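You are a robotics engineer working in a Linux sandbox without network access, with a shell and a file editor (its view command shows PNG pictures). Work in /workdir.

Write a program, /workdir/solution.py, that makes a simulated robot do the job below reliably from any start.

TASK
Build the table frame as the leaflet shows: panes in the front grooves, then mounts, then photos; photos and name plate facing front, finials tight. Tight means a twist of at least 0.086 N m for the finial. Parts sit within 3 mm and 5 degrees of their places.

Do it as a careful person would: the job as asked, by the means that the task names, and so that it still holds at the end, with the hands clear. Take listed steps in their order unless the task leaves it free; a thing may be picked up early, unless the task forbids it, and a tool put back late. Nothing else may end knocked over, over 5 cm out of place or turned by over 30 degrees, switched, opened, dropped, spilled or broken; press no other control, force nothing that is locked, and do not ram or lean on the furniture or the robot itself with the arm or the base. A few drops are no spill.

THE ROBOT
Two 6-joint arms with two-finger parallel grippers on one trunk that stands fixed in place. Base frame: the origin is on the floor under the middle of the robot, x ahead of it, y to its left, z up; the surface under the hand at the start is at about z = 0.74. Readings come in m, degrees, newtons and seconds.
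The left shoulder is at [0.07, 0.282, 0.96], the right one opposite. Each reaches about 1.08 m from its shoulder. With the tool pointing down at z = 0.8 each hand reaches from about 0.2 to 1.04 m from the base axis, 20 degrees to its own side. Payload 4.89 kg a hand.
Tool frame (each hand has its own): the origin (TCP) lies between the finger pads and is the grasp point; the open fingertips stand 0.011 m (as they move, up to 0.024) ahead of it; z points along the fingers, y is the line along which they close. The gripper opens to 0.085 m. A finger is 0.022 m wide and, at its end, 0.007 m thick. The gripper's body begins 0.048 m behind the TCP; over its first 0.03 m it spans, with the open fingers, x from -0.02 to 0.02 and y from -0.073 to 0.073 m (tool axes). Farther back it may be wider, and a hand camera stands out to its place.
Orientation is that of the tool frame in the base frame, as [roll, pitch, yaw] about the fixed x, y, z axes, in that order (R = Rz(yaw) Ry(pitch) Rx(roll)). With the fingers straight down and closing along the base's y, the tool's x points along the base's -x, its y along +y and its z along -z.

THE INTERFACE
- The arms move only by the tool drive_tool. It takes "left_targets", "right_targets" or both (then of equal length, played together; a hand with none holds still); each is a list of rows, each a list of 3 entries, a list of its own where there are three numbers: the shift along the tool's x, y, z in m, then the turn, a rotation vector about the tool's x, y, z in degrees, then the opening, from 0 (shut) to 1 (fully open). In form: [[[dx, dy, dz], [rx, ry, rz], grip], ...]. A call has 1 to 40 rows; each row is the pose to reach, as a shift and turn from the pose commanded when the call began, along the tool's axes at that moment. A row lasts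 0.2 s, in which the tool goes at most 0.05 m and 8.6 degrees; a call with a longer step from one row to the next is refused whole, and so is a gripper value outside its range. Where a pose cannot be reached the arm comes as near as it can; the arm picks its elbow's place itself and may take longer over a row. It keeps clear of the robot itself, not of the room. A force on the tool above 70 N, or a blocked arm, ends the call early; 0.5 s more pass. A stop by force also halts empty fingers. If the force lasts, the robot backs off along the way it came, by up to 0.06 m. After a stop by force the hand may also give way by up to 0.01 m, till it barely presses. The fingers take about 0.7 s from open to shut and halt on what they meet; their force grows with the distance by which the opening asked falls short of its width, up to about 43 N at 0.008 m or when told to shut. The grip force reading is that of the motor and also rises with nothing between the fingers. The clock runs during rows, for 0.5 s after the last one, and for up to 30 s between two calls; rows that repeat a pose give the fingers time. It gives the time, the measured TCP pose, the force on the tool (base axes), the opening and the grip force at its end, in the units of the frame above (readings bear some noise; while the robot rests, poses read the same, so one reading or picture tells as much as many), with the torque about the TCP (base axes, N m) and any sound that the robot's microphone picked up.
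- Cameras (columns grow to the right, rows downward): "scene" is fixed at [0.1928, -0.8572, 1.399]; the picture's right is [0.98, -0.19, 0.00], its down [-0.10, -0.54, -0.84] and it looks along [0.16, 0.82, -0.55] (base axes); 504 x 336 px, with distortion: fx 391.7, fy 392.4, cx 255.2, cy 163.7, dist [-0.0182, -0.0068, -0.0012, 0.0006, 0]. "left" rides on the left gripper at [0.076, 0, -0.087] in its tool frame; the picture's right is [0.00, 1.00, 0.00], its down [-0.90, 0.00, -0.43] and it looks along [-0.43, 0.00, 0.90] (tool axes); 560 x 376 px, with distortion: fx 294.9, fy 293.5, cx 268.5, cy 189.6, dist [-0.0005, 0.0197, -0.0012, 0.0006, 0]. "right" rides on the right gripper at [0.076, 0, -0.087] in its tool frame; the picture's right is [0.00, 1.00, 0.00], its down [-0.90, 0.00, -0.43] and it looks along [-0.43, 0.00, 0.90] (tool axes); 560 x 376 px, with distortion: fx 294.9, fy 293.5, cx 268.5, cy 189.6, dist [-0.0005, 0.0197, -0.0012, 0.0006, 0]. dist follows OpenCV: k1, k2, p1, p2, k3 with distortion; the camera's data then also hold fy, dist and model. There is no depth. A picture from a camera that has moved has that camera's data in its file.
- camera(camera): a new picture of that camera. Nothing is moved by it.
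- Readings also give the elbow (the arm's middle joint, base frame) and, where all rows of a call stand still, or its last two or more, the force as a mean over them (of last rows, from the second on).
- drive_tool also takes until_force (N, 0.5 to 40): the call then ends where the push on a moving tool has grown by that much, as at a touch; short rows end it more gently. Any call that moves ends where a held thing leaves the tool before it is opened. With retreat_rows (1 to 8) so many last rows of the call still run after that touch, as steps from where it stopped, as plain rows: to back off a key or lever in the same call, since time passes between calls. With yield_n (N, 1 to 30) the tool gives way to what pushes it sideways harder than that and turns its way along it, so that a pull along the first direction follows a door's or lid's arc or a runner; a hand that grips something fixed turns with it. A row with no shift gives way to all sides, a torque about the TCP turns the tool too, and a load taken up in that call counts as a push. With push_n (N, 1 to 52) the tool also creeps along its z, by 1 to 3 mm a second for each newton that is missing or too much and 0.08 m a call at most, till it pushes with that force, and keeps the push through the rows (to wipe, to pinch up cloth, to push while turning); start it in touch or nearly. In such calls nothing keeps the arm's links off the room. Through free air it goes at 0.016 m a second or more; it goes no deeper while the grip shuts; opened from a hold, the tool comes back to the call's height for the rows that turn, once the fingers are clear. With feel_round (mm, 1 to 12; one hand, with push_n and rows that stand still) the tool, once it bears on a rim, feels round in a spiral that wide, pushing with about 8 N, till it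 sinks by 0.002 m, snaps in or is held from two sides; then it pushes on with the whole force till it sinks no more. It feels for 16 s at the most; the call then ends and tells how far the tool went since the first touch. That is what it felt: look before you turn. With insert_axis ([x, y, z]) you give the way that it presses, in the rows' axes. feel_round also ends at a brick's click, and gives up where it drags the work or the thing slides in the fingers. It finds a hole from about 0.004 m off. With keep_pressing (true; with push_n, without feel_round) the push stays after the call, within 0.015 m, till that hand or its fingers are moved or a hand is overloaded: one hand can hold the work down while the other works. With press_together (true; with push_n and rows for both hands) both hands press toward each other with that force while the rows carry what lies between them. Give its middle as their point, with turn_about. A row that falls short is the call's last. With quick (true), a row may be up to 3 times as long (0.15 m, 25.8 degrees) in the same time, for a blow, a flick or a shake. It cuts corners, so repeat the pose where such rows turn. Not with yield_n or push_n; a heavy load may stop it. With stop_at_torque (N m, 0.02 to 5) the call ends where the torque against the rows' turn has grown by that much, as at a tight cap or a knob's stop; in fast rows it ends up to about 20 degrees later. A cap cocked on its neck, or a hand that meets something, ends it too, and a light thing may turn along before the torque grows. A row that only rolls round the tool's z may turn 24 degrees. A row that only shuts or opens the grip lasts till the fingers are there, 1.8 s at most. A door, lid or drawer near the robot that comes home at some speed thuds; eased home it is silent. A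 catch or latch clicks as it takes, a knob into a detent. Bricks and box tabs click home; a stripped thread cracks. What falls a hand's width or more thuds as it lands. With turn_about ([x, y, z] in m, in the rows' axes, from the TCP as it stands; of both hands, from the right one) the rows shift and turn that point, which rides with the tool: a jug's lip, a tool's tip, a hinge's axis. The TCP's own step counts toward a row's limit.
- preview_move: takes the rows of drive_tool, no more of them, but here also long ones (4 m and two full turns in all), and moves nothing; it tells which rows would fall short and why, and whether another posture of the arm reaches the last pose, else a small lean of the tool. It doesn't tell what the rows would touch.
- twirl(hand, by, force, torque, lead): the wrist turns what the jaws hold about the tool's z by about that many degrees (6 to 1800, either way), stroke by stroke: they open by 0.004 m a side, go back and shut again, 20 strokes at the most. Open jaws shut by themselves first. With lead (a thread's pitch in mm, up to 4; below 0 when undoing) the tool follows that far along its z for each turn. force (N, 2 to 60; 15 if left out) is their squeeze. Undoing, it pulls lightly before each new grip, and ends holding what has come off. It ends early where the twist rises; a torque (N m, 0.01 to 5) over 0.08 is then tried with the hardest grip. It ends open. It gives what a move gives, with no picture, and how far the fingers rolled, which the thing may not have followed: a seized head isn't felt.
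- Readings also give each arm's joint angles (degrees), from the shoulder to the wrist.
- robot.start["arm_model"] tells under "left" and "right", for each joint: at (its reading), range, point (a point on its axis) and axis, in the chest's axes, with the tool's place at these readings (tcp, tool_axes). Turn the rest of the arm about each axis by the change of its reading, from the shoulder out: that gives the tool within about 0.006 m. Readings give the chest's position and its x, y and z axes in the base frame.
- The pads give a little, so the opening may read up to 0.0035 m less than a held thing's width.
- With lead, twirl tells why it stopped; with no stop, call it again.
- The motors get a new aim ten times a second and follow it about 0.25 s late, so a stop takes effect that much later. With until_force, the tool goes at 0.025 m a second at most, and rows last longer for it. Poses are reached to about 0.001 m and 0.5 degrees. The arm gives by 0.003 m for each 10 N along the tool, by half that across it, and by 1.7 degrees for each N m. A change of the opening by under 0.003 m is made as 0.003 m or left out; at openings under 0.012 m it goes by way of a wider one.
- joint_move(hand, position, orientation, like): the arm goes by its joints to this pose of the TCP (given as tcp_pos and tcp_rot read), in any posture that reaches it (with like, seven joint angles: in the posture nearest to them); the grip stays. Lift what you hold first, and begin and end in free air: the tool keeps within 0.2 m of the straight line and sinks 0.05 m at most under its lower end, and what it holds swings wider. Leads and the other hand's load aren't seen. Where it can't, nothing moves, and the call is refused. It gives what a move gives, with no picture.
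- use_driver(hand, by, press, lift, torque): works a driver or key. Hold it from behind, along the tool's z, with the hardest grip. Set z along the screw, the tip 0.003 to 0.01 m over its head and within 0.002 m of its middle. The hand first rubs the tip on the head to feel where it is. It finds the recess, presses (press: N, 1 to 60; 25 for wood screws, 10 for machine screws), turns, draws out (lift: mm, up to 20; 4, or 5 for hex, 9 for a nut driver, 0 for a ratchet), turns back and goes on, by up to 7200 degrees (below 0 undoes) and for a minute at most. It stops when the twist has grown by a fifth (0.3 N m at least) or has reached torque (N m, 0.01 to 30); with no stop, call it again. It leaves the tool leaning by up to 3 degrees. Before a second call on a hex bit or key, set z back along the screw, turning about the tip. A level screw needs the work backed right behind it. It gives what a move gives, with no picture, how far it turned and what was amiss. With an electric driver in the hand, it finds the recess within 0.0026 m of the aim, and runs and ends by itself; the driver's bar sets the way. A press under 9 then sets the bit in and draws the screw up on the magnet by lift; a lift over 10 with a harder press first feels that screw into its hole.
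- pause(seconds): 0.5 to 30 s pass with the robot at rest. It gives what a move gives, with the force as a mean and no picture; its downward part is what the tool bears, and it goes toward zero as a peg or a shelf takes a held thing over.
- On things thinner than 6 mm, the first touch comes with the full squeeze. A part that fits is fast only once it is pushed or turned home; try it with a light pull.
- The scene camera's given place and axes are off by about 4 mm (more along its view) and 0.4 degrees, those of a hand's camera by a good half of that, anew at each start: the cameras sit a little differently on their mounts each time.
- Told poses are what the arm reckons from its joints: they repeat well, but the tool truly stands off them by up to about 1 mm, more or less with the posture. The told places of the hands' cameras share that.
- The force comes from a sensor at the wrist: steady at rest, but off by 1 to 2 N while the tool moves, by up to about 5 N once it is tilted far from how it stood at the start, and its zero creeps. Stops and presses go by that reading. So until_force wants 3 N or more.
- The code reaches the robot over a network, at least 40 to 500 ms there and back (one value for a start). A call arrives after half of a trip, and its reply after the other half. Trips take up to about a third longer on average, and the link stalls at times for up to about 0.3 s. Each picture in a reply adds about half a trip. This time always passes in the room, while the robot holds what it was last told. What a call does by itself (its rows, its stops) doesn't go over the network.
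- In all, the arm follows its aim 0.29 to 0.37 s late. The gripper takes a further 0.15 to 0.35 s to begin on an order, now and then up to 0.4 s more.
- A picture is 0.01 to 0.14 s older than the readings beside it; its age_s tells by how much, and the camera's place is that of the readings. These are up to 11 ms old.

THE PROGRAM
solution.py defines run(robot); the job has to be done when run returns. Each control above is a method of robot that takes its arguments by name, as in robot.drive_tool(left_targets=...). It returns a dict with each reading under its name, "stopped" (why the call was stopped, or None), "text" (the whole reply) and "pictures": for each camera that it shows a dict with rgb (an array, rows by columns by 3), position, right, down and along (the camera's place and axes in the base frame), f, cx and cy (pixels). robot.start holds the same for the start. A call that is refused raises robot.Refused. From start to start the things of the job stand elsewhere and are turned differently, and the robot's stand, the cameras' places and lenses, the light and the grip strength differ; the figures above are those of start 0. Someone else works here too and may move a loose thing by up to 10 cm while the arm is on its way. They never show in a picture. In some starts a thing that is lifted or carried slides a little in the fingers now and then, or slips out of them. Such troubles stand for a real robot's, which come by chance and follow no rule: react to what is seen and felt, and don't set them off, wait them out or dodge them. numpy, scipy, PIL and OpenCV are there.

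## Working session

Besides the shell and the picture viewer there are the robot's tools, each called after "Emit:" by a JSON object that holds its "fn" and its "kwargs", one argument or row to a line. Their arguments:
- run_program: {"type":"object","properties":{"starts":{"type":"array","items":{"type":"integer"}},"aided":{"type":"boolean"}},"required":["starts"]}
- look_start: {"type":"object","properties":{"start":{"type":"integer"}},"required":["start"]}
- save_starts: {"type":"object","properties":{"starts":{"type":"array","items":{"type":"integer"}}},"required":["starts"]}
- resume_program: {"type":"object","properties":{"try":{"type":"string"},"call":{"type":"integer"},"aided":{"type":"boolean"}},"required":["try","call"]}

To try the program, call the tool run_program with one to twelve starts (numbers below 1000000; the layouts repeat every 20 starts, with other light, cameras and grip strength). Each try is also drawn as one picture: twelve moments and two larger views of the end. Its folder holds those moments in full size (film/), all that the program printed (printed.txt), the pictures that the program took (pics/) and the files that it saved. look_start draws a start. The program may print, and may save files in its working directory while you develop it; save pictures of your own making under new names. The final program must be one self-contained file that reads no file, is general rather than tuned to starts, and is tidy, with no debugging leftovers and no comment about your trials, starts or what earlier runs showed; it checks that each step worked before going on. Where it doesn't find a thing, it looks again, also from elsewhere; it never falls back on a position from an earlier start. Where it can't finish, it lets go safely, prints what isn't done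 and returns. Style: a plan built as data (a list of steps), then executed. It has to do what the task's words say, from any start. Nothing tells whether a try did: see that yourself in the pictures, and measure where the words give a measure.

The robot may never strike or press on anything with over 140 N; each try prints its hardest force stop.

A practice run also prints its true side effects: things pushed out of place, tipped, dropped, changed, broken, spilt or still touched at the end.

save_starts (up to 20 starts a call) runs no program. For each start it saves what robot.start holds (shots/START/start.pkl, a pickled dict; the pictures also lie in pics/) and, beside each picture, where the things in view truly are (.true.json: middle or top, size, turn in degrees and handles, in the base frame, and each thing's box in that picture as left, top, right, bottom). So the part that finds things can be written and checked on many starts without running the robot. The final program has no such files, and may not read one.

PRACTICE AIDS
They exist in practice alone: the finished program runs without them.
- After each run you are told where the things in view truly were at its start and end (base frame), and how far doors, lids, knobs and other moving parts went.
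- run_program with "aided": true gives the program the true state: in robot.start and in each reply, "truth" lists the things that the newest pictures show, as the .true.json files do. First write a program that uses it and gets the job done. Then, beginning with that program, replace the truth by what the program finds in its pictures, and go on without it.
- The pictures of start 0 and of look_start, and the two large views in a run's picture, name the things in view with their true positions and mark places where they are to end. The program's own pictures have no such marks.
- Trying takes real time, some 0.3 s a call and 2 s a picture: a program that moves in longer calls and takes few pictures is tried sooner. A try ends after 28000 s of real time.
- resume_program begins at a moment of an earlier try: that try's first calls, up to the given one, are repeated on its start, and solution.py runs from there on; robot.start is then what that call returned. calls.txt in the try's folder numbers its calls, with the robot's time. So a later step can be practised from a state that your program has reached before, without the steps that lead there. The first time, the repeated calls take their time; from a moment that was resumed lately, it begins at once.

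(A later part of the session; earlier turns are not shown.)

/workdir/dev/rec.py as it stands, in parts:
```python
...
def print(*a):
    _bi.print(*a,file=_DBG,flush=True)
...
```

Emit:
{"fn": "run_program", "kwargs": {
  "starts": [1,3,10,12,13,14],
  "aided": true
}}

```text
start 1: the program ran to its end; ended at 2080 s after 739 calls; force stops 0; side effects: none; picture: runs/013_start1/film.png
truly, at the start (base frame, m): end post middle [0.317, 0.2, 0.835], turned -90.0 degrees; double grooved post middle [0.417, 0.2, 0.835], turned -90.0 degrees; double grooved post middle [0.417, -0.3, 0.835], turned -90.0 degrees; end post middle [0.317, -0.3, 0.835], turned -90.0 degrees; small pane middle [0.302, 0.315, 0.815], turned -90.0 degrees; small window mount middle [0.562, 0.315, 0.815], turned -90.0 degrees; hill photo middle [0.417, -0.422, 0.815], turned -90.0 degrees; small pane middle [0.387, 0.315, 0.815], turned -90.0 degrees; small window mount middle [0.562, 0.195, 0.815], turned -90.0 degrees; boat photo middle [0.532, -0.408, 0.815], turned -90.0 degrees; small pane middle [0.472, 0.315, 0.815], turned -90.0 degrees; small window mount middle [0.562, -0.29, 0.815], turned -90.0 degrees; sunset photo middle [0.302, -0.408, 0.815], turned -90.0 degrees; top rail middle [0.359, -0.05, 0.758], turned -90.0 degrees; name plate middle [0.299, -0.05, 0.767], turned -90.0 degrees; finial middle [0.287, 0.128, 0.762], turned 1.0 degrees
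truly, at the end (base frame, m): end post middle [0.463, 0.102, 0.845], turned -92.0 degrees; double grooved post middle [0.462, 0.001, 0.845], turned -91.0 degrees; double grooved post middle [0.463, -0.101, 0.845], turned -90.0 degrees; end post middle [0.463, -0.202, 0.845], turned 87.0 degrees; small pane middle [0.456, -0.152, 0.846], turned -90.0 degrees; small window mount middle [0.463, -0.152, 0.846], turned -90.0 degrees; hill photo middle [0.469, 0.052, 0.845], turned -90.0 degrees; small pane middle [0.456, -0.051, 0.845], turned -89.0 degrees; small window mount middle [0.463, 0.052, 0.845], turned -90.0 degrees; boat photo middle [0.469, -0.051, 0.845], turned -89.0 degrees; small pane middle [0.456, 0.052, 0.845], turned -90.0 degrees; small window mount middle [0.463, -0.051, 0.845], turned -89.0 degrees; sunset photo middle [0.469, -0.152, 0.846], turned -90.0 degrees; top rail middle [0.463, -0.051, 0.916], turned -90.0 degrees; name plate middle [0.435, -0.05, 0.788], turned -90.0 degrees; finial middle [0.463, 0.102, 0.935], turned 125.0 degrees

start 3: the program ran to its end; ended at 2364 s after 738 calls; force stops 0; side effects: none; picture: runs/013_start3/film.png
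truly, at the start (base frame, m): end post middle [0.317, 0.2, 0.835], turned -90.0 degrees; double grooved post middle [0.417, 0.2, 0.835], turned -90.0 degrees; double grooved post middle [0.417, -0.3, 0.835], turned -90.0 degrees; end post middle [0.317, -0.3, 0.835], turned -90.0 degrees; small pane middle [0.302, 0.315, 0.815], turned -90.0 degrees; small window mount middle [0.562, 0.315, 0.815], turned -90.0 degrees; hill photo middle [0.417, -0.422, 0.815], turned -90.0 degrees; small pane middle [0.387, 0.315, 0.815], turned -90.0 degrees; small window mount middle [0.562, 0.195, 0.815], turned -90.0 degrees; boat photo middle [0.532, -0.408, 0.815], turned -90.0 degrees; small pane middle [0.472, 0.315, 0.815], turned -90.0 degrees; small window mount middle [0.562, -0.29, 0.815], turned -90.0 degrees; sunset photo middle [0.302, -0.408, 0.815], turned -90.0 degrees; top rail middle [0.359, -0.05, 0.758], turned -90.0 degrees; name plate middle [0.299, -0.05, 0.767], turned -90.0 degrees; finial middle [0.299, 0.09, 0.765], turned -90.0 degrees
truly, at the end (base frame, m): end post middle [0.462, 0.102, 0.845], turned -92.0 degrees; double grooved post middle [0.462, 0.001, 0.845], turned -92.0 degrees; double grooved post middle [0.462, -0.101, 0.845], turned -92.0 degrees; end post middle [0.462, -0.202, 0.845], turned 88.0 degrees; small pane middle [0.456, -0.151, 0.845], turned -89.0 degrees; small window mount middle [0.462, -0.152, 0.845], turned -89.0 degrees; hill photo middle [0.469, 0.051, 0.845], turned -90.0 degrees; small pane middle [0.456, -0.05, 0.845], turned -89.0 degrees; small window mount middle [0.462, 0.051, 0.845], turned -90.0 degrees; boat photo middle [0.469, -0.051, 0.845], turned -89.0 degrees; small pane middle [0.455, 0.051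, 0.845], turned -90.0 degrees; small window mount middle [0.462, -0.05, 0.845], turned -89.0 degrees; sunset photo middle [0.469, -0.152, 0.845], turned -90.0 degrees; top rail middle [0.462, -0.051, 0.916], turned -90.0 degrees; name plate middle [0.434, -0.05, 0.788], turned -90.0 degrees; finial middle [0.462, 0.102, 0.935], turned -60.0 degrees

start 10: the program ran to its end; ended at 2346 s after 761 calls; force stops 0; side effects: none; picture: runs/013_start10/film.png
truly, at the start (base frame, m): end post middle [0.317, 0.2, 0.835], turned -90.0 degrees; double grooved post middle [0.417, 0.2, 0.835], turned -90.0 degrees; double grooved post middle [0.417, -0.3, 0.835], turned -90.0 degrees; end post middle [0.317, -0.3, 0.835], turned -90.0 degrees; small pane middle [0.302, 0.315, 0.815], turned -90.0 degrees; small window mount middle [0.562, 0.315, 0.815], turned -90.0 degrees; hill photo middle [0.417, -0.422, 0.815], turned -90.0 degrees; small pane middle [0.387, 0.315, 0.815], turned -90.0 degrees; small window mount middle [0.562, 0.195, 0.815], turned -90.0 degrees; boat photo middle [0.532, -0.408, 0.815], turned -90.0 degrees; small pane middle [0.472, 0.315, 0.815], turned -90.0 degrees; small window mount middle [0.562, -0.29, 0.815], turned -90.0 degrees; sunset photo middle [0.302, -0.408, 0.815], turned -90.0 degrees; top rail middle [0.359, -0.05, 0.758], turned -90.0 degrees; name plate middle [0.299, -0.05, 0.767], turned -90.0 degrees; finial middle [0.311, 0.14, 0.762], turned 92.0 degrees
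truly, at the end (base frame, m): end post middle [0.463, 0.102, 0.845], turned -92.0 degrees; double grooved post middle [0.462, 0.001, 0.845], turned -91.0 degrees; double grooved post middle [0.462, -0.101, 0.845], turned -90.0 degrees; end post middle [0.462, -0.202, 0.845], turned 87.0 degrees; small pane middle [0.455, -0.152, 0.845], turned -90.0 degrees; small window mount middle [0.463, 0.052, 0.845], turned -90.0 degrees; hill photo middle [0.469, 0.052, 0.845], turned -90.0 degrees; small pane middle [0.456, -0.051, 0.845], turned -90.0 degrees; small window mount middle [0.462, -0.152, 0.845], turned -90.0 degrees; boat photo middle [0.469, -0.051, 0.845], turned -90.0 degrees; small pane middle [0.456, 0.052, 0.845], turned -90.0 degrees; small window mount middle [0.463, -0.051, 0.845], turned -89.0 degrees; sunset photo middle [0.469, -0.152, 0.845], turned -90.0 degrees; top rail middle [0.463, -0.051, 0.916], turned -90.0 degrees; name plate middle [0.434, -0.049, 0.788], turned -90.0 degrees; finial middle [0.463, 0.102, 0.935], turned 92.0 degrees

start 12: the program ran to its end; ended at 2217 s after 793 calls; force stops 0; side effects: none; picture: runs/013_start12/film.png
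truly, at the start (base frame, m): end post middle [0.317, 0.2, 0.835], turned -90.0 degrees; double grooved post middle [0.417, 0.2, 0.835], turned -90.0 degrees; double grooved post middle [0.417, -0.3, 0.835], turned -90.0 degrees; end post middle [0.317, -0.3, 0.835], turned -90.0 degrees; small pane middle [0.302, 0.315, 0.815], turned -90.0 degrees; small window mount middle [0.562, 0.315, 0.815], turned -90.0 degrees; hill photo middle [0.417, -0.422, 0.815], turned -90.0 degrees; small pane middle [0.387, 0.315, 0.815], turned -90.0 degrees; small window mount middle [0.562, 0.195, 0.815], turned -90.0 degrees; boat photo middle [0.532, -0.408, 0.815], turned -90.0 degrees; small pane middle [0.472, 0.315, 0.815], turned -90.0 degrees; small window mount middle [0.562, -0.29, 0.815], turned -90.0 degrees; sunset photo middle [0.302, -0.408, 0.815], turned -90.0 degrees; top rail middle [0.359, -0.05, 0.758], turned -90.0 degrees; name plate middle [0.299, -0.05, 0.767], turned -90.0 degrees; finial middle [0.299, 0.09, 0.765], turned -90.0 degrees
truly, at the end (base frame, m): end post middle [0.462, 0.102, 0.845], turned -92.0 degrees; double grooved post middle [0.462, 0.001, 0.845], turned -91.0 degrees; double grooved post middle [0.462, -0.101, 0.845], turned -92.0 degrees; end post middle [0.462, -0.203, 0.845], turned 90.0 degrees; small pane middle [0.455, -0.152, 0.846], turned -90.0 degrees; small window mount middle [0.462, -0.152, 0.846], turned -90.0 degrees; hill photo middle [0.469, 0.05, 0.845], turned -90.0 degrees; small pane middle [0.455, -0.05, 0.846], turned -89.0 degrees; small window mount middle [0.463, 0.052, 0.845], turned -90.0 degrees; boat photo middle [0.469, -0.051, 0.846], turned -90.0 degrees; small pane middle [0.456, 0.052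, 0.845], turned -90.0 degrees; small window mount middle [0.462, -0.049, 0.845], turned -89.0 degrees; sunset photo middle [0.469, -0.152, 0.846], turned -90.0 degrees; top rail middle [0.461, -0.051, 0.916], turned -90.0 degrees; name plate middle [0.434, -0.05, 0.788], turned -90.0 degrees; finial middle [0.462, 0.001, 0.935], turned -60.0 degrees

start 13: the program ran to its end; ended at 2108 s after 731 calls; force stops 0; side effects: none; picture: runs/013_start13/film.png
truly, at the start (base frame, m): end post middle [0.317, 0.2, 0.835], turned -90.0 degrees; double grooved post middle [0.417, 0.2, 0.835], turned -90.0 degrees; double grooved post middle [0.417, -0.3, 0.835], turned -90.0 degrees; end post middle [0.317, -0.3, 0.835], turned -90.0 degrees; small pane middle [0.302, 0.315, 0.815], turned -90.0 degrees; small window mount middle [0.562, 0.315, 0.815], turned -90.0 degrees; hill photo middle [0.417, -0.422, 0.815], turned -90.0 degrees; small pane middle [0.387, 0.315, 0.815], turned -90.0 degrees; small window mount middle [0.562, 0.195, 0.815], turned -90.0 degrees; boat photo middle [0.532, -0.408, 0.815], turned -90.0 degrees; small pane middle [0.472, 0.315, 0.815], turned -90.0 degrees; small window mount middle [0.562, -0.29, 0.815], turned -90.0 degrees; sunset photo middle [0.302, -0.408, 0.815], turned -90.0 degrees; top rail middle [0.359, -0.05, 0.758], turned -90.0 degrees; name plate middle [0.299, -0.05, 0.767], turned -90.0 degrees; finial middle [0.299, 0.09, 0.765], turned -90.0 degrees
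truly, at the end (base frame, m): end post middle [0.462, 0.102, 0.845], turned -92.0 degrees; double grooved post middle [0.462, 0.001, 0.845], turned -92.0 degrees; double grooved post middle [0.463, -0.101, 0.845], turned -90.0 degrees; end post middle [0.462, -0.202, 0.845], turned 88.0 degrees; small pane middle [0.456, -0.151, 0.845], turned -90.0 degrees; small window mount middle [0.462, -0.152, 0.845], turned -90.0 degrees; hill photo middle [0.469, 0.051, 0.845], turned -90.0 degrees; small pane middle [0.456, -0.05, 0.845], turned -89.0 degrees; small window mount middle [0.463, 0.051, 0.845], turned -90.0 degrees; boat photo middle [0.469, -0.05, 0.845], turned -89.0 degrees; small pane middle [0.455, 0.051, 0.845], turned -90.0 degrees; small window mount middle [0.462, -0.049, 0.845], turned -89.0 degrees; sunset photo middle [0.469, -0.152, 0.845], turned -90.0 degrees; top rail middle [0.462, -0.051, 0.916], turned -90.0 degrees; name plate middle [0.434, -0.05, 0.788], turned -90.0 degrees; finial middle [0.462, 0.001, 0.935], turned -65.0 degrees

start 14: the program ran to its end; ended at 2132 s after 748 calls; force stops 0; side effects: none; picture: runs/013_start14/film.png
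truly, at the start (base frame, m): end post middle [0.317, 0.2, 0.835], turned -90.0 degrees; double grooved post middle [0.417, 0.2, 0.835], turned -90.0 degrees; double grooved post middle [0.417, -0.3, 0.835], turned -90.0 degrees; end post middle [0.317, -0.3, 0.835], turned -90.0 degrees; small pane middle [0.302, 0.315, 0.815], turned -90.0 degrees; small window mount middle [0.562, 0.315, 0.815], turned -90.0 degrees; hill photo middle [0.417, -0.422, 0.815], turned -90.0 degrees; small pane middle [0.387, 0.315, 0.815], turned -90.0 degrees; small window mount middle [0.562, 0.195, 0.815], turned -90.0 degrees; boat photo middle [0.532, -0.408, 0.815], turned -90.0 degrees; small pane middle [0.472, 0.315, 0.815], turned -90.0 degrees; small window mount middle [0.562, -0.29, 0.815], turned -90.0 degrees; sunset photo middle [0.302, -0.408, 0.815], turned -90.0 degrees; top rail middle [0.359, -0.05, 0.758], turned -90.0 degrees; name plate middle [0.299, -0.05, 0.767], turned -90.0 degrees; finial middle [0.299, 0.09, 0.765], turned -90.0 degrees
truly, at the end (base frame, m): end post middle [0.462, 0.102, 0.845], turned -92.0 degrees; double grooved post middle [0.462, 0.001, 0.845], turned -91.0 degrees; double grooved post middle [0.463, -0.101, 0.845], turned -90.0 degrees; end post middle [0.462, -0.202, 0.845], turned 89.0 degrees; small pane middle [0.456, -0.151, 0.846], turned -90.0 degrees; small window mount middle [0.462, -0.152, 0.846], turned -90.0 degrees; hill photo middle [0.469, 0.052, 0.845], turned -90.0 degrees; small pane middle [0.456, -0.05, 0.846], turned -89.0 degrees; small window mount middle [0.462, 0.052, 0.845], turned -90.0 degrees; boat photo middle [0.469, -0.05, 0.846], turned -89.0 degrees; small pane middle [0.456, 0.052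, 0.845], turned -90.0 degrees; small window mount middle [0.463, -0.05, 0.845], turned -90.0 degrees; sunset photo middle [0.469, -0.152, 0.846], turned -90.0 degrees; top rail middle [0.462, -0.05, 0.916], turned -90.0 degrees; name plate middle [0.434, -0.05, 0.788], turned -90.0 degrees; finial middle [0.462, 0.001, 0.935], turned -60.0 degrees
```

```bash
cd /workdir; for d in runs/013_*; do echo == $d; grep -vE '^  (watch|steady|probe|lower|confirm|take|room|inspect|twirl|on stud)|^STEP' $d/dbg.txt | cut -c1-260 | grep -v 'twist at the wrist' | head -40; done
```

```text
== runs/013_start1
  found [('end po', 0.88, -145, 250, 0), ('double', 0.83, -45, 250, 0), ('mount', 0.85, 100, 365, 0), ('mount', 0.79, 100, 245, 0), ('pane', 0.77, 10, 365, 0), ('pane', 0.83, -75, 365, 0), ('pane', 0.84, -160, 365, 0), ('end po', 0.8, -145, -250, 0), ('double'
  found [('finial', 0.86, -171, 102, 89), ('finial', 0.81, -175, 181, 89), ('finial', 0.77, -163, -80, 0), ('finial', 0.72, -174, -161, 90), ('rail', 0.94, -103, 0, 0), ('name p', 0.83, -163, 0, 0)]
  gripped 62
  lifted 64 22.4 [-0.8  0.  -1.8] [  0.61  -0.7  -79.92   0.21  -0.2   -0.36]
  examine [0. 0. 0. 0. 0. 0. 0. 0.] [  0.74   1.05 138.28 126.95 127.13  -0.66]
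  hand over [  0.   -16.85  24.   -69.28 -69.28 -69.28] (34, 22.4) [ 422.51  -96.42 1186.38 -100.86  100.75   41.75]
  hand over [   0.      0.    120.    127.28 -127.28   -0.  ] (38, 22.4) [ 422.13   -9.89 1123.71  100.81 -100.84   41.78]
  gripped 124
  lifted 126 22.4 [-0.2  0.1 -1. ] [  0.15  -0.35 -79.86  -0.09   0.3    0.12]
  examine [0. 0. 0. 0. 0. 0. 0. 0.] [ -0.83   0.66 137.51 127.17 126.78  -0.07]
  hand over [  0.   -16.85  24.   -69.28 -69.28 -69.28] (34, 22.4) [ 422.36  -96.52 1185.7  -100.78  101.12   41.73]
  hand over [  0.     0.   120.   127.28 127.28   0.  ] (38, 22.4) [ 422.13  -10.45 1123.67  100.91 -100.95   41.65]
  gripped 185
  lifted 187 22.8 [ 1.2 -0.2 -0.2] [ -0.3   -0.72 -80.03  -0.19  -0.09  -0.13]
  examine [0. 0. 0. 0. 0. 0. 0. 0.] [   1.89   -0.69  138.19 -127.36 -126.67   -0.07]
  hand over [  0.   -16.85  24.   -69.28 -69.28 -69.28] (34, 22.4) [ 422.41   -4.5  1186.67  101.02  100.44  -41.74]
  hand over [  0.     0.   120.   127.28 127.28   0.  ] (38, 22.4) [ 422.1   -90.18 1124.05 -100.82 -100.79  -41.82]
  gripped 247
  lifted 249 22.4 [ 0.9 -0.3 -0.8] [ -0.23  -0.3  -79.63   0.21  -0.3   -0.09]
  examine [0. 0. 0. 0. 0. 0. 0. 0.] [   1.57    0.48  137.98 -126.81 -127.7     0.58]
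  hand over [  0.   -16.85  24.   -69.28 -69.28 -69.28] (34, 22.4) [ 421.94   -4.43 1186.46  100.46  101.13  -42.05]
  hand over [  0.     0.   120.   127.28 127.28   0.  ] (38, 22.4) [ 422.1   -90.15 1123.45 -100.81 -100.77  -41.84]
  stand -65.19992569550367 -55 [  -0.51    0.     22.77 -151.64    0.    -96.98] [-115.    138.36   -0.82]
  stood [-115.02  120.12  -12.8 ] [ 0.5 -0.3  1.4]
  stand -74.89997062916203 -55 [   0.52    0.     20.32 -142.9    -0.   -109.45] [-115.    136.94   -3.07]
  stood [-115.31  119.42  -11.92] [0.9 0.7 1. ]
  stand -90.20003276844493 0 [  0.13   0.    16.69 127.06  -0.   127.5 ] [-115.   -120.13    2.39]
  stood [-114.44 -120.28  -19.48] [-1.6 -0.9  0.7]
  stand -64.99990675134109 -55 [   0.32    0.     22.86 -151.81   -0.    -96.71] [-115.   -138.91   -1.44]
  stood [-114.09 -120.68  -12.98] [-1.5 -2.4 -2.7]
UNDONE []
== runs/013_start10
  found [('end po', 0.89, -145, 250, 0), ('double', 0.82, -45, 250, 0), ('mount', 0.86, 100, 365, 0), ('mount', 0.78, 100, 245, 0), ('pane', 0.79, 10, 365, 0), ('pane', 0.83, -75, 365, 0), ('pane', 0.82, -160, 365, 0), ('end po', 0.77, -145, -250, 0), ('double
  found [('finial', 0.83, -154, 190, 89), ('finial', 0.82, -163, 80, 0), ('finial', 0.75, -163, -80, 0), ('finial', 0.69, -163, -140, 0), ('rail', 0.92, -103, 0, 0), ('name p', 0.81, -163, 0, 0)]
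  gripped 62
  lifted 64 22.4 [-0.6  0.4 -1. ] [  0.05  -0.22 -80.31   0.1   -0.1   -0.18]
  examine [0. 0. 0. 0. 0. 0. 0. 0.] [  -0.51   -0.22  138.72 -126.99 -127.44   -0.02]
  hand over [  0.   -16.85  24.   -69.28 -69.28 -69.28] (34, 22.4) [ 421.17  -96.67 1185.57 -100.97  100.62   41.7 ]
  hand over [   0.      0.    120.    127.28 -127.28   -0.  ] (38, 22.4) [ 421.28   -9.85 1123.25  100.81 -100.82   41.8 ]
  gripped 123
  lifted 125 22.8 [-0.1 -0.1 -1.3] [  0.36   0.15 -79.96  -0.1   -0.3   -0.08]
  examine [0. 0. 0. 0. 0. 0. 0. 0.] [   0.19   -0.96  138.72 -126.95 -127.13   -0.38]
  hand over [  0.   -16.85  24.   -69.28 -69.28 -69.28] (34, 22.4) [ 420.87  -96.43 1185.81 -100.87  100.74   41.76]
  hand over [  0.     0.   120.   127.28 127.28   0.  ] (38, 22.4) [ 421.28   -9.99 1123.14  100.81 -100.82   41.79]
  gripped 182
  lifted 184 22.8 [-0.1  0.1 -0.9] [ -0.06  -0.3  -79.74   0.2    0.21   0.05]
  examine [0. 0. 0. 0. 0. 0. 0. 0.] [ -0.94   0.56 138.   126.21 127.75   0.01]
  hand over [  0.   -16.85  24.   -69.28 -69.28 -69.28] (34, 22.4) [ 421.05   -3.52 1185.33  100.41  101.63  -41.95]
  hand over [  0.     0.   120.   127.28 127.28   0.  ] (38, 22.4) [ 421.27  -89.95 1123.25 -100.84 -100.83  -41.78]
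  gripped 243
  lifted 245 22.8 [-0.5 -0.8 -0.9] [ -0.    -0.49 -79.96   0.     0.1   -0.12]
  examine [0. 0. 0. 0. 0. 0. 0. 0.] [ -0.88   0.03 138.83 127.25 126.9    0.42]
  hand over [  0.   -16.85  24.   -69.28 -69.28 -69.28] (34, 22.4) [ 421.27   -3.3  1185.68  101.1   100.81  -41.56]
  hand over [  0.     0.   120.   127.28 127.28   0.  ] (38, 22.4) [ 421.27  -89.9  1122.82 -100.84 -100.83  -41.78]
     #382 drive l t=894 [561.4 195.4 926.4] [179.9, 0.2, 90.0] F [-1.1, -0.3, -1.0] w 0.0 stopped in row 5 (left hand): the held thing left the tool
mount 1: the mount slipped out of the fingers
  VIEWS 'mount' [389, 391, 393, 395, 397, 399]
  guess 0.35 [ 0.63 -0.47 -0.02 -0.19 -0.31 -0.  ]
  guess 0.51 [ 0.36  0.15  1.52  0.19 -0.13  0.22]
  locate mount 80 [0.97 0.82 0.8  0.76 0.76 0.76] [ 565.26  194.86  878.22    0.05 -178.49   -0.18]
  found [('mount', 0.71, 103, 244, 0), ('pane', 0.77, 10, 365, 0), ('pane', 0.85, -75, 365, 0), ('pane', 0.82, -160, 365, 0)]
  stand -64.99977224307416 -64.99977224307416 [ -0.43   0.    22.78 151.81   0.    96.71] [-135.     80.47   -4.28]
  stood [-134.94   60.12  -12.69] [-0.2  0.2  0.7]
UNDONE []
== runs/013_start12
  found [('end po', 0.88, -145, 250, 0), ('double', 0.82, -45, 250, 0), ('mount', 0.86, 100, 365, 0), ('mount', 0.79, 100, 245, 0), ('pane', 0.83, -160, 365, 0), ('pane', 0.85, -75, 365, 0), ('pane', 0.77, 10, 365, 0), ('end po', 0.83, -145, -250, 0), ('double
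  found [('finial', 0.82, -184, 105, 89), ('finial', 0.76, -176, -89, 90), ('finial', 0.7, -163, 140, 0), ('finial', 0.6, -173, -210, 90), ('rail', 0.92, -103, 0, 0), ('name p', 0.84, -163, 0, 0)]
  gripped 62
  lifted 64 22.4 [ 0.1 -0.7 -1. ] [ -0.01   0.18 -80.06   0.01   0.4    0.03]
  examine [0. 0. 0. 0. 0. 0. 0. 0.] [ -0.3   -0.48 138.58 126.81 127.6    0.6 ]
  hand over [  0.   -16.85  24.   -69.28 -69.28 -69.28] (34, 22.4) [ 421.79  -96.26 1186.65 -101.22  100.6    41.49]
  hand over [   0.      0.    120.    127.28 -127.28   -0.  ] (38, 22.4) [ 421.99   -9.79 1124.25  100.82 -100.81   41.8 ]
  gripped 123
  lifted 125 22.9 [ 0.2  0.1 -0.9] [  0.27  -0.44 -79.67   0.21  -0.    -0.01]
  examine [0. 0. 0. 0. 0. 0. 0. 0.] [  0.55   0.52 137.26 127.19 127.24  -0.33]
  hand over [  0.   -16.85  24.   -69.28 -69.28 -69.28] (34, 22.4) [ 422.2   -95.73 1186.29 -100.83  100.79   41.79]
  hand over [  0.     0.   120.   127.28 127.28   0.  ] (38, 22.4) [ 421.99   -9.85 1123.61  100.89 -100.89   41.71]
  gripped 182
  lifted 184 22.4 [ 0.2  0.  -0.5] [  0.09  -0.66 -79.53   0.01   0.1    0.  ]
  examine [0. 0. 0. 0. 0. 0. 0. 0.] [ -0.47   0.11 138.57 126.68 127.64   0.2 ]
  hand over [  0.   -16.85  24.   -69.28 -69.28 -69.28] (34, 22.4) [ 421.93   -3.36 1186.52  100.58  101.34  -41.87]
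  hand over [  0.     0.   120.   127.28 127.28   0.  ] (38, 22.4) [ 421.99  -89.53 1123.7  -100.89 -100.89  -41.71]
  gripped 242
  lifted 244 22.4 [ 0.5  0.2 -1. ] [  0.33  -0.39 -80.19  -0.2    0.3   -0.09]
  examine [0. 0. 0. 0. 0. 0. 0. 0.] [ -0.97  -0.56 138.56 126.71 127.54   0.98]
  hand over [  0.   -16.85  24.   -69.28 -69.28 -69.28] (34, 22.4) [ 422.2    -3.4  1186.52  100.75  101.41  -41.7 ]
  hand over [  0.     0.   120.   127.28 127.28   0.  ] (38, 22.4) [ 421.99  -90.12 1124.01 -100.8  -100.8   -41.82]
  stand -64.70015643869297 -64.70015643869297 [  0.76   0.    22.79 152.06   0.    96.32] [-135.     80.93   -5.25]
  stood [-135.83   59.55  -14.  ] [-0.4 -1.   0.2]
  stand -75.19998959870118 -55 [   0.02    0.     19.95 -142.61   -0.   -109.83] [-115.   -136.35   -2.87]
  stood [-115.18 -119.55  -11.75] [ 2.1  0.3 -0.6]
finial 4: the fingers did not get hold of the finial
  VIEWS 'finial' [673, 675, 677, 679, 681, 683]
  guess 0.12 [ 0.11 -0.1   0.04  0.18  0.04 -0.01]
  guess 0.18 [-0.2   0.35 21.8  -0.22 -0.1  -0.05]
  finials [(0.82, 1, -50, 156, 0), (0.68, -124, -214, -20, 89)]
  sought finial [-124.17 -213.84  -19.52] [ 14.74  89.12 -14.74] True
  gripped 688
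  lifted 690 26.8 [-1.1 -0.1 -1.4] [ -0.46  -0.69 -80.07   0.1    0.1    0.22]
  stand -90.05871842791439 0 [   0.84    0.     16.58 -127.21   -0.   -127.34] [-115.   -120.84    2.28]
  stood [-115.62 -119.32  -19.82] [-0.9 -0.3 -0.8]
  stand -90.20002646325487 0 [ -0.33   0.    15.92 127.06  -0.   127.5 ] [-115.   -119.67    1.62]
  stood [-114.52 -119.58  -19.27] [-1.1  0.1 -0.5]
  stand -65.09977182725278 -55 [ -0.02   0.    21.67 151.73  -0.    96.85] [-115.   -137.74   -1.85]
  stood [-114.75 -119.81  -11.73] [ 1.4 -0.2 -0.6]
== runs/013_start13
  found [('end po', 0.86, -145, 250, 0), ('double', 0.79, -45, 250, 0), ('mount', 0.83, 100, 365, 0), ('mount', 0.78, 100, 245, 0), ('pane', 0.8, -160, 365, 0), ('pane', 0.72, 10, 365, 0), ('pane', 0.77, -75, 365, 0), ('end po', 0.81, -145, -250, 0), ('double'
  found [('finial', 0.74, -163, 140, 0), ('finial', 0.73, -168, -84, 89), ('finial', 0.72, -184, -122, 89), ('finial', 0.71, -179, 84, 89), ('rail', 0.91, -103, 0, 0), ('name p', 0.82, -163, 0, 0)]
  gripped 62
  lifted 64 22.4 [-0.2 -0.4 -1.2] [ -0.33   0.25 -79.7    0.11   0.     0.03]
  examine [0. 0. 0. 0. 0. 0. 0. 0.] [  0.17   0.68 138.4  127.08 127.04  -0.34]
  hand over [  0.   -16.85  24.   -69.28 -69.28 -69.28] (34, 22.4) [ 422.37  -96.44 1186.39 -100.85  100.88   41.75]
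  hand over [   0.      0.    120.    127.28 -127.28   -0.  ] (38, 22.4) [ 422.11  -10.3  1123.92  100.76 -100.76   41.86]
  gripped 128
  lifted 130 22.4 [-0.2  0.2 -1.1] [  0.22  -0.3  -80.    -0.09   0.1   -0.07]
  examine [0. 0. 0. 0. 0. 0. 0. 0.] [ -0.14   0.33 138.53 127.23 127.2   -0.13]
  hand over [  0.   -16.85  24.   -69.28 -69.28 -69.28] (34, 22.4) [ 422.24  -96.63 1186.3  -100.83  100.85   41.77]
  hand over [  0.     0.   120.   127.28 127.28   0.  ] (38, 22.4) [ 422.11  -10.15 1124.05  100.78 -100.78   41.84]
  gripped 188
  lifted 190 22.8 [ 0.2  0.1 -0.8] [ -0.04  -0.04 -79.74  -0.1    0.    -0.01]
  examine [0. 0. 0. 0. 0. 0. 0. 0.] [  -0.29   -0.27  138.61 -127.38 -127.16   -0.23]
  hand over [  0.   -16.85  24.   -69.28 -69.28 -69.28] (34, 22.4) [ 422.22   -3.61 1186.32  100.95  100.77  -41.69]
  hand over [  0.     0.   120.   127.28 127.28   0.  ] (38, 22.4) [ 422.11  -90.36 1123.76 -100.95 -100.95  -41.64]
  gripped 249
  lifted 251 22.8 [-0.1  0.  -0.5] [ -0.21   0.22 -80.42   0.2    0.3    0.01]
  examine [0. 0. 0. 0. 0. 0. 0. 0.] [ -0.48   0.75 139.04 126.87 126.94  -0.06]
  hand over [  0.   -16.85  24.   -69.28 -69.28 -69.28] (34, 22.4) [ 421.82   -3.53 1186.52  100.93  100.99  -41.65]
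  hand over [  0.     0.   120.   127.28 127.28   0.  ] (38, 22.4) [ 422.11  -89.89 1123.81 -100.72 -100.73  -41.9 ]
  stand -74.97401459449284 -55 [ -0.16   0.    19.51 142.83  -0.   109.54] [-115.    135.89   -2.98]
  stood [-114.71  119.75  -12.33] [ 1.7 -1.1  0.6]
  stand -65.2755146016483 -55 [   0.31    0.     23.1  -151.58   -0.    -97.08] [-115.   -139.1    -1.31]
  stood [-115.03 -119.71  -12.37] [-0.7  0.   0.4]
  stand -75.09969915163585 -55 [  -0.61    0.     19.57 -142.71    0.   -109.7 ] [-115.   -135.68   -2.58]
  stood [-114.62 -119.54  -12.28] [-0.4  0.4  0.6]
UNDONE []
== runs/013_start14
  found [('end po', 0.86, -145, 250, 0), ('double', 0.76, -45, 250, 0), ('mount', 0.81, 100, 365, 0), ('mount', 0.74, 100, 245, 0), ('pane', 0.8, -160, 365, 0), ('pane', 0.68, 10, 364, 0), ('pane', 0.75, -75, 365, 0), ('end po', 0.86, -145, -250, 0), ('double'
  found [('finial', 0.84, -183, -65, 90), ('finial', 0.84, -183, 77, 89), ('finial', 0.79, -169, -121, 89), ('finial', 0.7, -163, 140, 0), ('rail', 0.92, -103, 0, 0), ('name p', 0.81, -163, 0, 0)]
  gripped 62
  lifted 64 22.4 [ 0.2  0.2 -1. ] [ -0.41  -0.1  -80.08  -0.1   -0.2   -0.23]
  examine [0. 0. 0. 0. 0. 0. 0. 0.] [   1.01   -0.5   138.8  -126.92 -127.01    0.12]
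  hand over [  0.   -16.85  24.   -69.28 -69.28 -69.28] (34, 22.4) [ 421.87  -96.52 1186.6  -100.71  100.71   41.88]
  hand over [   0.      0.    120.    127.28 -127.28   -0.  ] (38, 22.4) [ 422.12  -10.16 1123.84  100.81 -100.88   41.74]
  gripped 123
  lifted 125 22.8 [ 0.1  0.2 -1.1] [ -0.1   -0.26 -79.98   0.11   0.2    0.01]
  examine [0. 0. 0. 0. 0. 0. 0. 0.] [ -0.74  -0.15 138.05 126.72 127.66   0.36]
  hand over [  0.   -16.85  24.   -69.28 -69.28 -69.28] (34, 22.4) [ 422.01  -96.53 1185.99 -101.21  100.52   41.48]
  hand over [  0.     0.   120.   127.28 127.28   0.  ] (38, 22.4) [ 422.12  -10.03 1123.68  100.73 -100.79   41.84]
  gripped 183
  lifted 185 22.4 [-0.4 -0.4 -0.8] [ -0.48   0.2  -79.55  -0.19   0.     0.26]
  examine [0. 0. 0. 0. 0. 0. 0. 0.] [   0.23   -1.05  139.24 -126.84 -127.26   -0.82]
  hand over [  0.   -16.85  24.   -69.28 -69.28 -69.28] (34, 22.4) [ 422.52   -3.59 1186.71  100.78  101.05  -41.81]
  hand over [  0.     0.   120.   127.28 127.28   0.  ] (38, 22.4) [ 422.07  -90.34 1124.06 -100.76 -100.7   -41.91]
  gripped 242
  lifted 244 22.4 [ 0.  -0.8 -0.7] [  0.25  -0.55 -80.09   0.11   0.3    0.09]
  examine [0. 0. 0. 0. 0. 0. 0. 0.] [ -1.12   0.4  138.24 127.   126.96   0.2 ]
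  hand over [  0.   -16.85  24.   -69.28 -69.28 -69.28] (34, 22.4) [ 421.97   -3.6  1185.99  101.02  100.92  -41.63]
  hand over [  0.     0.   120.   127.28 127.28   0.  ] (38, 22.4) [ 422.07  -90.29 1123.92 -100.85 -100.79  -41.81]
  stand -64.69937671412353 -64.69937671412353 [  0.46   0.    21.89 152.06  -0.    96.32] [-135.     79.99   -5.36]
  stood [-135.34   60.38  -13.71] [-1.9 -0.9  1.6]
finial 3: the finial is no longer where it was
  found [('finial', 0.84, -182, -65, 89), ('finial', 0.74, -112, -113, 89), ('name p', 0.85, -163, 0, 0)]
  stand -64.90003588516186 -55 [  0.57   0.    22.36 151.89  -0.    96.58] [-115.   -138.64   -1.94]
  stood [-115.07 -119.63  -12.56] [-1.6 -3.1  3.1]
  stand -62.55022332400395 -62.55022332400395 [  -0.36    0.     26.51 -153.84    0.    -93.45] [-115.   -113.36   -1.76]
  stood [-115.28  -89.4   -13.51] [-1.6 -3.   2.1]
UNDONE []
== runs/013_start3
  found [('end po', 0.86, -145, 250, 0), ('double', 0.77, -45, 250, 0), ('mount', 0.82, 100, 365, 0), ('mount', 0.75, 100, 245, 0), ('pane', 0.79, -160, 365, 0), ('pane', 0.77, -75, 365, 0), ('pane', 0.65, 10, 364, 0), ('end po', 0.87, -145, -250, 0), ('double
  found [('finial', 0.8, -163, 80, 0), ('finial', 0.79, -156, -197, 89), ('finial', 0.78, -163, -80, 0), ('finial', 0.72, -163, 140, 0), ('rail', 0.93, -103, 0, 0), ('name p', 0.86, -163, 0, 0)]
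  gripped 62
  lifted 64 22.3 [ 0.4 -0.3 -0.9] [  0.52  -0.32 -79.9    0.1   -0.1   -0.16]
  examine [0. 0. 0. 0. 0. 0. 0. 0.] [  1.06   0.28 138.84 126.82 127.69  -0.29]
  hand over [  0.   -16.85  24.   -69.28 -69.28 -69.28] (34, 22.4) [ 421.78  -96.2  1186.63 -101.07  100.43   41.64]
  hand over [   0.      0.    120.    127.28 -127.28   -0.  ] (38, 22.4) [ 421.72   -9.79 1123.32  100.85 -100.91   41.7 ]
  gripped 123
  lifted 125 22.3 [-0.1 -0.3 -0.3] [ -0.63  -0.06 -79.84   0.1   -0.2   -0.03]
  examine [0. 0. 0. 0. 0. 0. 0. 0.] [   0.51   -0.35  138.5  -126.72 -127.38    0.17]
  hand over [  0.   -16.85  24.   -69.28 -69.28 -69.28] (34, 22.4) [ 421.53  -96.38 1186.23 -100.93  100.47   41.75]
  hand over [  0.     0.   120.   127.28 127.28   0.  ] (38, 22.4) [ 421.72  -10.05 1123.66  100.88 -100.94   41.67]
  gripped 183
  lifted 185 22.3 [-0.2  0.6 -1. ] [  0.34  -0.49 -80.37  -0.1   -0.1   -0.09]
  examine [0. 0. 0. 0. 0. 0. 0. 0.] [  -0.45   -0.21  138.51 -126.7  -127.83   -0.14]
  hand over [  0.   -16.85  24.   -69.28 -69.28 -69.28] (34, 22.4) [ 421.81   -3.38 1186.06  100.5   101.34  -41.98]
  hand over [  0.     0.   120.   127.28 127.28   0.  ] (38, 22.4) [ 421.68  -90.03 1123.59 -100.85 -100.8   -41.81]
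  gripped 243
  lifted 245 22.8 [-0.3  0.5 -1.1] [  0.37  -0.29 -79.44  -0.2   -0.1    0.19]
  examine [0. 0. 0. 0. 0. 0. 0. 0.] [  -0.25   -0.67  138.58 -126.56 -127.87   -0.69]
  hand over [  0.   -16.85  24.   -69.28 -69.28 -69.28] (34, 22.4) [ 421.97   -3.54 1186.24  100.5   101.49  -41.93]
  hand over [  0.     0.   120.   127.28 127.28   0.  ] (38, 22.4) [ 421.68  -89.95 1123.61 -100.91 -100.86  -41.73]
  stand -89.99998537554536 0 [   0.61    0.     17.29 -127.28   -0.   -127.28] [-115.   -120.61    2.99]
  stood [-114.93 -119.64  -19.45] [0.1 0.9 0.5]
finial 4: the finial is no longer where it was
  found [('finial', 0.88, -112, -170, 89), ('name p', 0.83, -163, 0, 0)]
  stand -65.0998027741721 -55 [  0.55   0.    22.91 151.73   0.    96.85] [-115.   -139.09   -1.61]
  stood [-113.91 -119.4   -12.35] [-0.9  2.5  1. ]
UNDONE []
```

View /workdir/runs/013_start12/film.png

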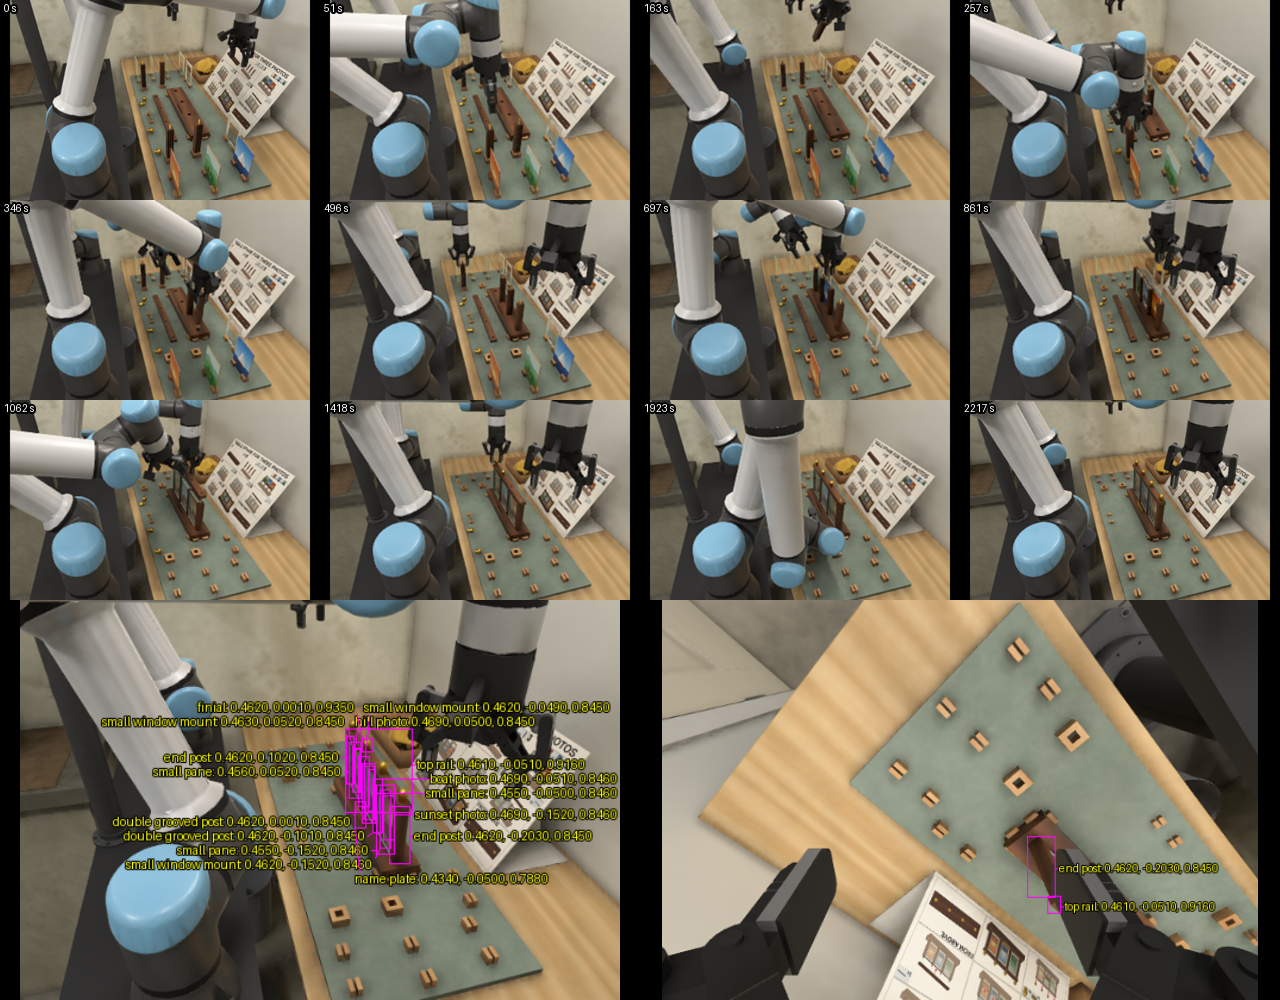

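```bash
cd /workdir; ls v pics | head -50; ls runs/002_start0/pics runs/003_start0/pics | head -70
```

```text
pics:

v:
a.png
a0.png
a1.png
b.png
c.png
scene0.png
scene1.png
scene2.png
scene3.png
scene4.png
runs/002_start0/pics:
000_left.json
000_left.png
000_right.json
000_right.png
000_scene.json
000_scene.png
005_right.json
005_right.png
007_right.json
007_right.png
009_right.json
009_right.png
012_right.json
012_right.png
014_right.json
014_right.png
017_right.json
017_right.png
019_right.json
019_right.png
022_right.json
022_right.png
024_left.json
024_left.png

runs/003_start0/pics:
000_left.json
000_left.png
000_right.json
000_right.png
000_scene.json
000_scene.png
005_right.json
005_right.png
007_right.json
007_right.png
011_right.json
011_right.png
013_right.json
013_right.png
018_right.json
018_right.png
021_right.json
021_right.png
024_right.json
024_right.png
029_right.json
029_right.png
033_right.json
033_right.png
035_right.json
035_right.png
038_right.json
038_right.png
040_right.json
040_right.png
042_right.json
042_right.png
066_right.json
066_right.png
069_right.json
069_right.png
074_right.json
074_right.png
078_left.json
078_left.png
080_left.json
080_left.png
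081_right.json
```

```bash
cd /workdir; for d in runs/013_*; do echo == $d; grep -E 'confirm' $d/dbg.txt | awk '{for(i=1;i<=NF;i++) if($i ~ /^0\.[0-9]+$/){printf "%s ", $i; break}} END{print ""}';  grep -E 'watch' $d/dbg.txt | awk '{printf "%s ", $2} END{print ""}'; grep -c 'probe.*True' $d/dbg.txt; grep -E 'inspect' $d/dbg.txt | awk '{for(i=1;i<=NF;i++) if($i ~ /^0\.[0-9]+$/){printf "%s ", $i; break}} END{print ""}'; done; grep -B12 -A6 'did not get hold' runs/013_start12/dbg.txt | cut -c1-220; grep -B12 -A3 'no longer' runs/013_start14/dbg.txt runs/013_start3/dbg.txt -h | cut -c1-220
```

```text
== runs/013_start1
0.75 0.85 0.77 0.77 0.93 0.92 0.96 0.83 0.77 0.77 0.83 0.83 0.84 0.85 0.66 0.76 0.88 0.89 0.73 
0.81 0.81 0.75 0.89 0.87 0.81 0.81 0.84 0.79 0.77 0.86 0.81 0.86 0.64 0.82 0.68 0.81 0.75 0.66 0.74 0.7 0.91 0.65 0.75 0.66 0.65 0.89 
0
0.72 0.73 0.79 0.89 0.78 0.81 0.89 0.88 0.82 0.9 0.77 0.82 0.78 0.87 0.61 0.78 0.62 0.81 0.64 0.77 0.47 0.58 0.79 
== runs/013_start10
0.69 0.8 0.79 0.77 0.93 0.93 0.94 0.83 0.83 0.84 0.8 0.82 0.84 0.81 0.8 0.79 0.83 0.87 0.77 
0.82 0.79 0.73 0.87 0.85 0.83 0.78 0.83 0.79 0.83 0.83 0.78 0.83 0.83 0.69 0.73 0.76 0.68 0.66 0.65 0.69 0.9 0.71 0.75 0.72 0.61 0.94 0.93 0.95 
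2
0.69 0.73 0.79 0.91 0.77 0.86 0.88 0.88 0.88 0.85 0.7 0.79 0.78 0.81 0.89 0.8 0.86 0.81 0.66 0.58 0.82 
== runs/013_start12
0.75 0.81 0.78 0.8 0.95 0.95 0.96 0.83 0.78 0.85 0.91 0.86 0.89 0.86 0.83 0.85 0.8 0.84 0.8 
0.84 0.83 0.79 0.89 0.91 0.79 0.84 0.86 0.8 0.86 0.84 0.86 0.86 0.85 0.82 0.73 0.79 0.77 0.66 0.71 0.74 0.87 0.65 0.77 0.72 0.74 0.88 0.94 0.94 
2
0.77 0.79 0.82 0.88 0.86 0.87 0.92 0.89 0.89 0.85 0.8 0.8 0.8 0.92 0.81 0.81 0.77 0.8 0.72 0.81 0.66 0.6 0.69 0.84 
== runs/013_start13
0.76 0.77 0.73 0.77 0.92 0.85 0.9 0.77 0.84 0.82 0.84 0.84 0.81 0.82 0.71 0.79 0.79 0.85 0.74 
0.77 0.78 0.75 0.85 0.88 0.78 0.79 0.82 0.71 0.87 0.81 0.79 0.87 0.83 0.78 0.75 0.64 0.76 0.62 0.66 0.72 0.89 0.7 0.82 0.73 0.66 0.9 0.94 
1
0.75 0.78 0.74 0.88 0.82 0.88 0.86 0.85 0.88 0.9 0.79 0.77 0.78 0.89 0.76 0.61 0.76 0.63 0.57 0.73 0.67 0.8 
== runs/013_start14
0.76 0.83 0.75 0.78 0.91 0.81 0.89 0.87 0.82 0.89 0.8 0.83 0.77 0.84 0.75 0.77 0.85 0.85 0.78 
0.85 0.81 0.78 0.86 0.93 0.81 0.78 0.83 0.73 0.88 0.84 0.85 0.9 0.86 0.81 0.75 0.76 0.81 0.64 0.63 0.68 0.91 0.65 0.71 0.71 0.69 0.97 0.96 
1
0.83 0.85 0.74 0.86 0.89 0.91 0.89 0.82 0.93 0.91 0.8 0.73 0.73 0.92 0.73 0.85 0.7 0.08 0.77 0.69 0.89 0.76 0.85 
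== runs/013_start3
0.77 0.78 0.75 0.79 0.94 0.91 0.85 0.91 0.84 0.78 0.83 0.83 0.83 0.88 0.84 0.85 0.85 0.88 0.66 
0.83 0.82 0.79 0.86 0.92 0.84 0.81 0.83 0.79 0.89 0.83 0.85 0.92 0.87 0.82 0.77 0.74 0.81 0.69 0.75 0.71 0.92 0.75 0.75 0.68 0.65 0.96 0.95 
1
0.81 0.85 0.75 0.87 0.87 0.91 0.89 0.84 0.88 0.89 0.78 0.7 0.74 0.89 0.74 0.72 0.78 0.84 0.09 0.78 0.72 0.91 
  watch 0.72 [ 0.02  0.05  0.28  0.06 -0.04  0.  ] 20.0 642
  steady 3 False [-0.25 -0.43 -0.34 -0.05  0.15  0.  ]
  on stud [ 0.04 -0.23  5.96 -0.05  0.15  0.  ]
  twirl [  0.1    0.1    2.7   -0.63   0.79 179.79] None
  twirl [  -0.81   -0.51    4.9    -1.09   -0.32 -179.49] None
     #653 twirl r t=1752 [ 463.7 -100.5  953.1] [-178.8, -0.2, 116.5] F [-1.1, 0.1, -0.8] w 0.0312 fingers rolled: 287.0 | stopped: the twist at the wrist rose to the torque asked for
  twirl [ -0.21  -1.31   5.7    0.01   1.5  153.49] the twist at the wrist rose to the torque asked for
  confirm finial 0.8 [ 0.39 -0.05  0.32  0.06  0.17  0.  ] 658 1759.6
STEP finial 3 658
  inspect finial 0.81 [-173.48 -209.54  -19.23] [-0.42  0.6  -0.2  -3.5  -0.   -0.  ]
  room 3.0 right [ -19.36   -0.      5.19 -142.8    -0.   -109.58] (34, 21) [-0.25  0.06 -0.97]
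  take finial 0.0 [-0.43 -0.4   0.19  0.32 -0.1   0.06] [-0.7  1.  -1.2] 16.9
finial 4: the fingers did not get hold of the finial
  VIEWS 'finial' [673, 675, 677, 679, 681, 683]
  guess 0.12 [ 0.11 -0.1   0.04  0.18  0.04 -0.01]
  guess 0.18 [-0.2   0.35 21.8  -0.22 -0.1  -0.05]
  finials [(0.82, 1, -50, 156, 0), (0.68, -124, -214, -20, 89)]
  sought finial [-124.17 -213.84  -19.52] [ 14.74  89.12 -14.74] True
  room 3.0 right [-16.41   0.     0.   100.84  41.77 100.84] (38, 21) [-0. -0. -1.]
  room 3.0 left [  0.     0.    15.21 127.28 127.28   0.  ] (34, 21) [ 0.  0. -1.]
  take finial 20.4 [-0.28  0.46 -0.19 -0.4   0.2   0.  ] [-0.8 -0.6 -0.3] 27.5
  watch 0.71 [ 0.29 -0.29 -0.09  0.34 -0.    0.  ] 20.4 596
  steady 0 False [-0.13 -0.08  0.35 -0.21 -0.13  0.03]
  on stud [ 0.16 -0.18  5.75 -0.21 -0.13  0.03]
  twirl [ 0.91  0.4   1.09 -0.3  -0.8   0.2 ] None
  twirl [0.22 0.39 1.9  0.   0.2  0.  ] None
     #604 twirl l t=1536 [461.6 102.1 956.6] [-179.4, 0.2, 173.6] F [-0.6, -0.4, -0.7] w 0.0312 fingers rolled: 332.0 | stopped: the twist at the wrist rose to the torque asked for
  twirl [  0.22  -0.71   2.1    0.14  -0.05 -83.6 ] the twist at the wrist rose to the torque asked for
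  confirm finial 0.77 [0.18 0.19 0.04 0.02 0.   0.07] 609 1543.7
STEP finial 2 609
  inspect finial 0.08 [-175.26 -127.96  -19.55] [  0.17  -2.41  -9.1  134.06   0.    -0.  ]
finial 3: the finial is no longer where it was
  found [('finial', 0.84, -182, -65, 89), ('finial', 0.74, -112, -113, 89), ('name p', 0.85, -163, 0, 0)]
  inspect finial 0.77 [-112.25 -112.25  -19.36] [-0.    0.33 -0.38  0.01  0.   -0.  ]
  room 3.0 right [ -20.24   -0.      9.44 -151.81   -0.    -96.71] (34, 21) [-0.11  0.41 -0.91]
--
  twirl [ -0.29   0.6    2.8    0.62  -1.57 179.59] None
  twirl [ -0.39   0.4    5.7   -1.26  -0.93 179.6 ] None
     #620 twirl r t=1921 [ 462.7 -100.6  951.9] [-179.9, -0.2, 161.4] F [0.6, 0.5, -0.1] w 0.0307 fingers rolled: 344.0 | stopped: the twist at the wrist rose to the torque asked for
  twirl [  0.21  -0.3    6.7   -0.03   0.3  108.5 ] the twist at the wrist rose to the torque asked for
  confirm finial 0.85 [ 0.01  0.03  0.21  0.25 -0.08  0.06] 625 1929.8
STEP finial 3 625
  inspect finial 0.84 [-155.9  -197.43  -19.15] [-0.34  0.3  -0.12 -1.13  0.   -0.  ]
  room 3.0 right [-16.41   0.     0.   127.28  -0.   127.28] (34, 21) [ 0.  0. -1.]
  take finial 19.9 [-0.61  0.22 -0.87  0.    0.    0.05] [ 0.1  0.8 -0.1] 32.5
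  stand -89.99998537554536 0 [   0.61    0.     17.29 -127.28   -0.   -127.28] [-115.   -120.61    2.99]
  stood [-114.93 -119.64  -19.45] [0.1 0.9 0.5]
  inspect finial 0.09 [-109.96 -118.68  -19.5 ] [  0.06  -4.97   0.97 169.89   0.01  -0.15]
finial 4: the finial is no longer where it was
  found [('finial', 0.88, -112, -170, 89), ('name p', 0.83, -163, 0, 0)]
  inspect finial 0.78 [-112.14 -169.59  -19.18] [-0.22  0.07  0.23 -0.58  0.   -0.  ]
  room 3.0 right [ -20.24   -0.      9.44 -151.81   -0.    -96.71] (34, 21) [ 0.05 -0.42 -0.91]
```

```bash
cd /workdir; python3 - <<'E'
import cv2,glob,numpy as np
fs=sorted(glob.glob('runs/002_start0/pics/*_right.png'))[1:]
ims=[cv2.resize(cv2.imread(f),None,fx=0.6,fy=0.6) for f in fs]
while len(ims)%3: ims.append(ims[0]*0)
cv2.imwrite('v/a.png',np.vstack([np.hstack(ims[i:i+3]) for i in range(0,len(ims),3)])); print(fs)
E
```

```text
['runs/002_start0/pics/005_right.png', 'runs/002_start0/pics/007_right.png', 'runs/002_start0/pics/009_right.png', 'runs/002_start0/pics/012_right.png', 'runs/002_start0/pics/014_right.png', 'runs/002_start0/pics/017_right.png', 'runs/002_start0/pics/019_right.png', 'runs/002_start0/pics/022_right.png']
```

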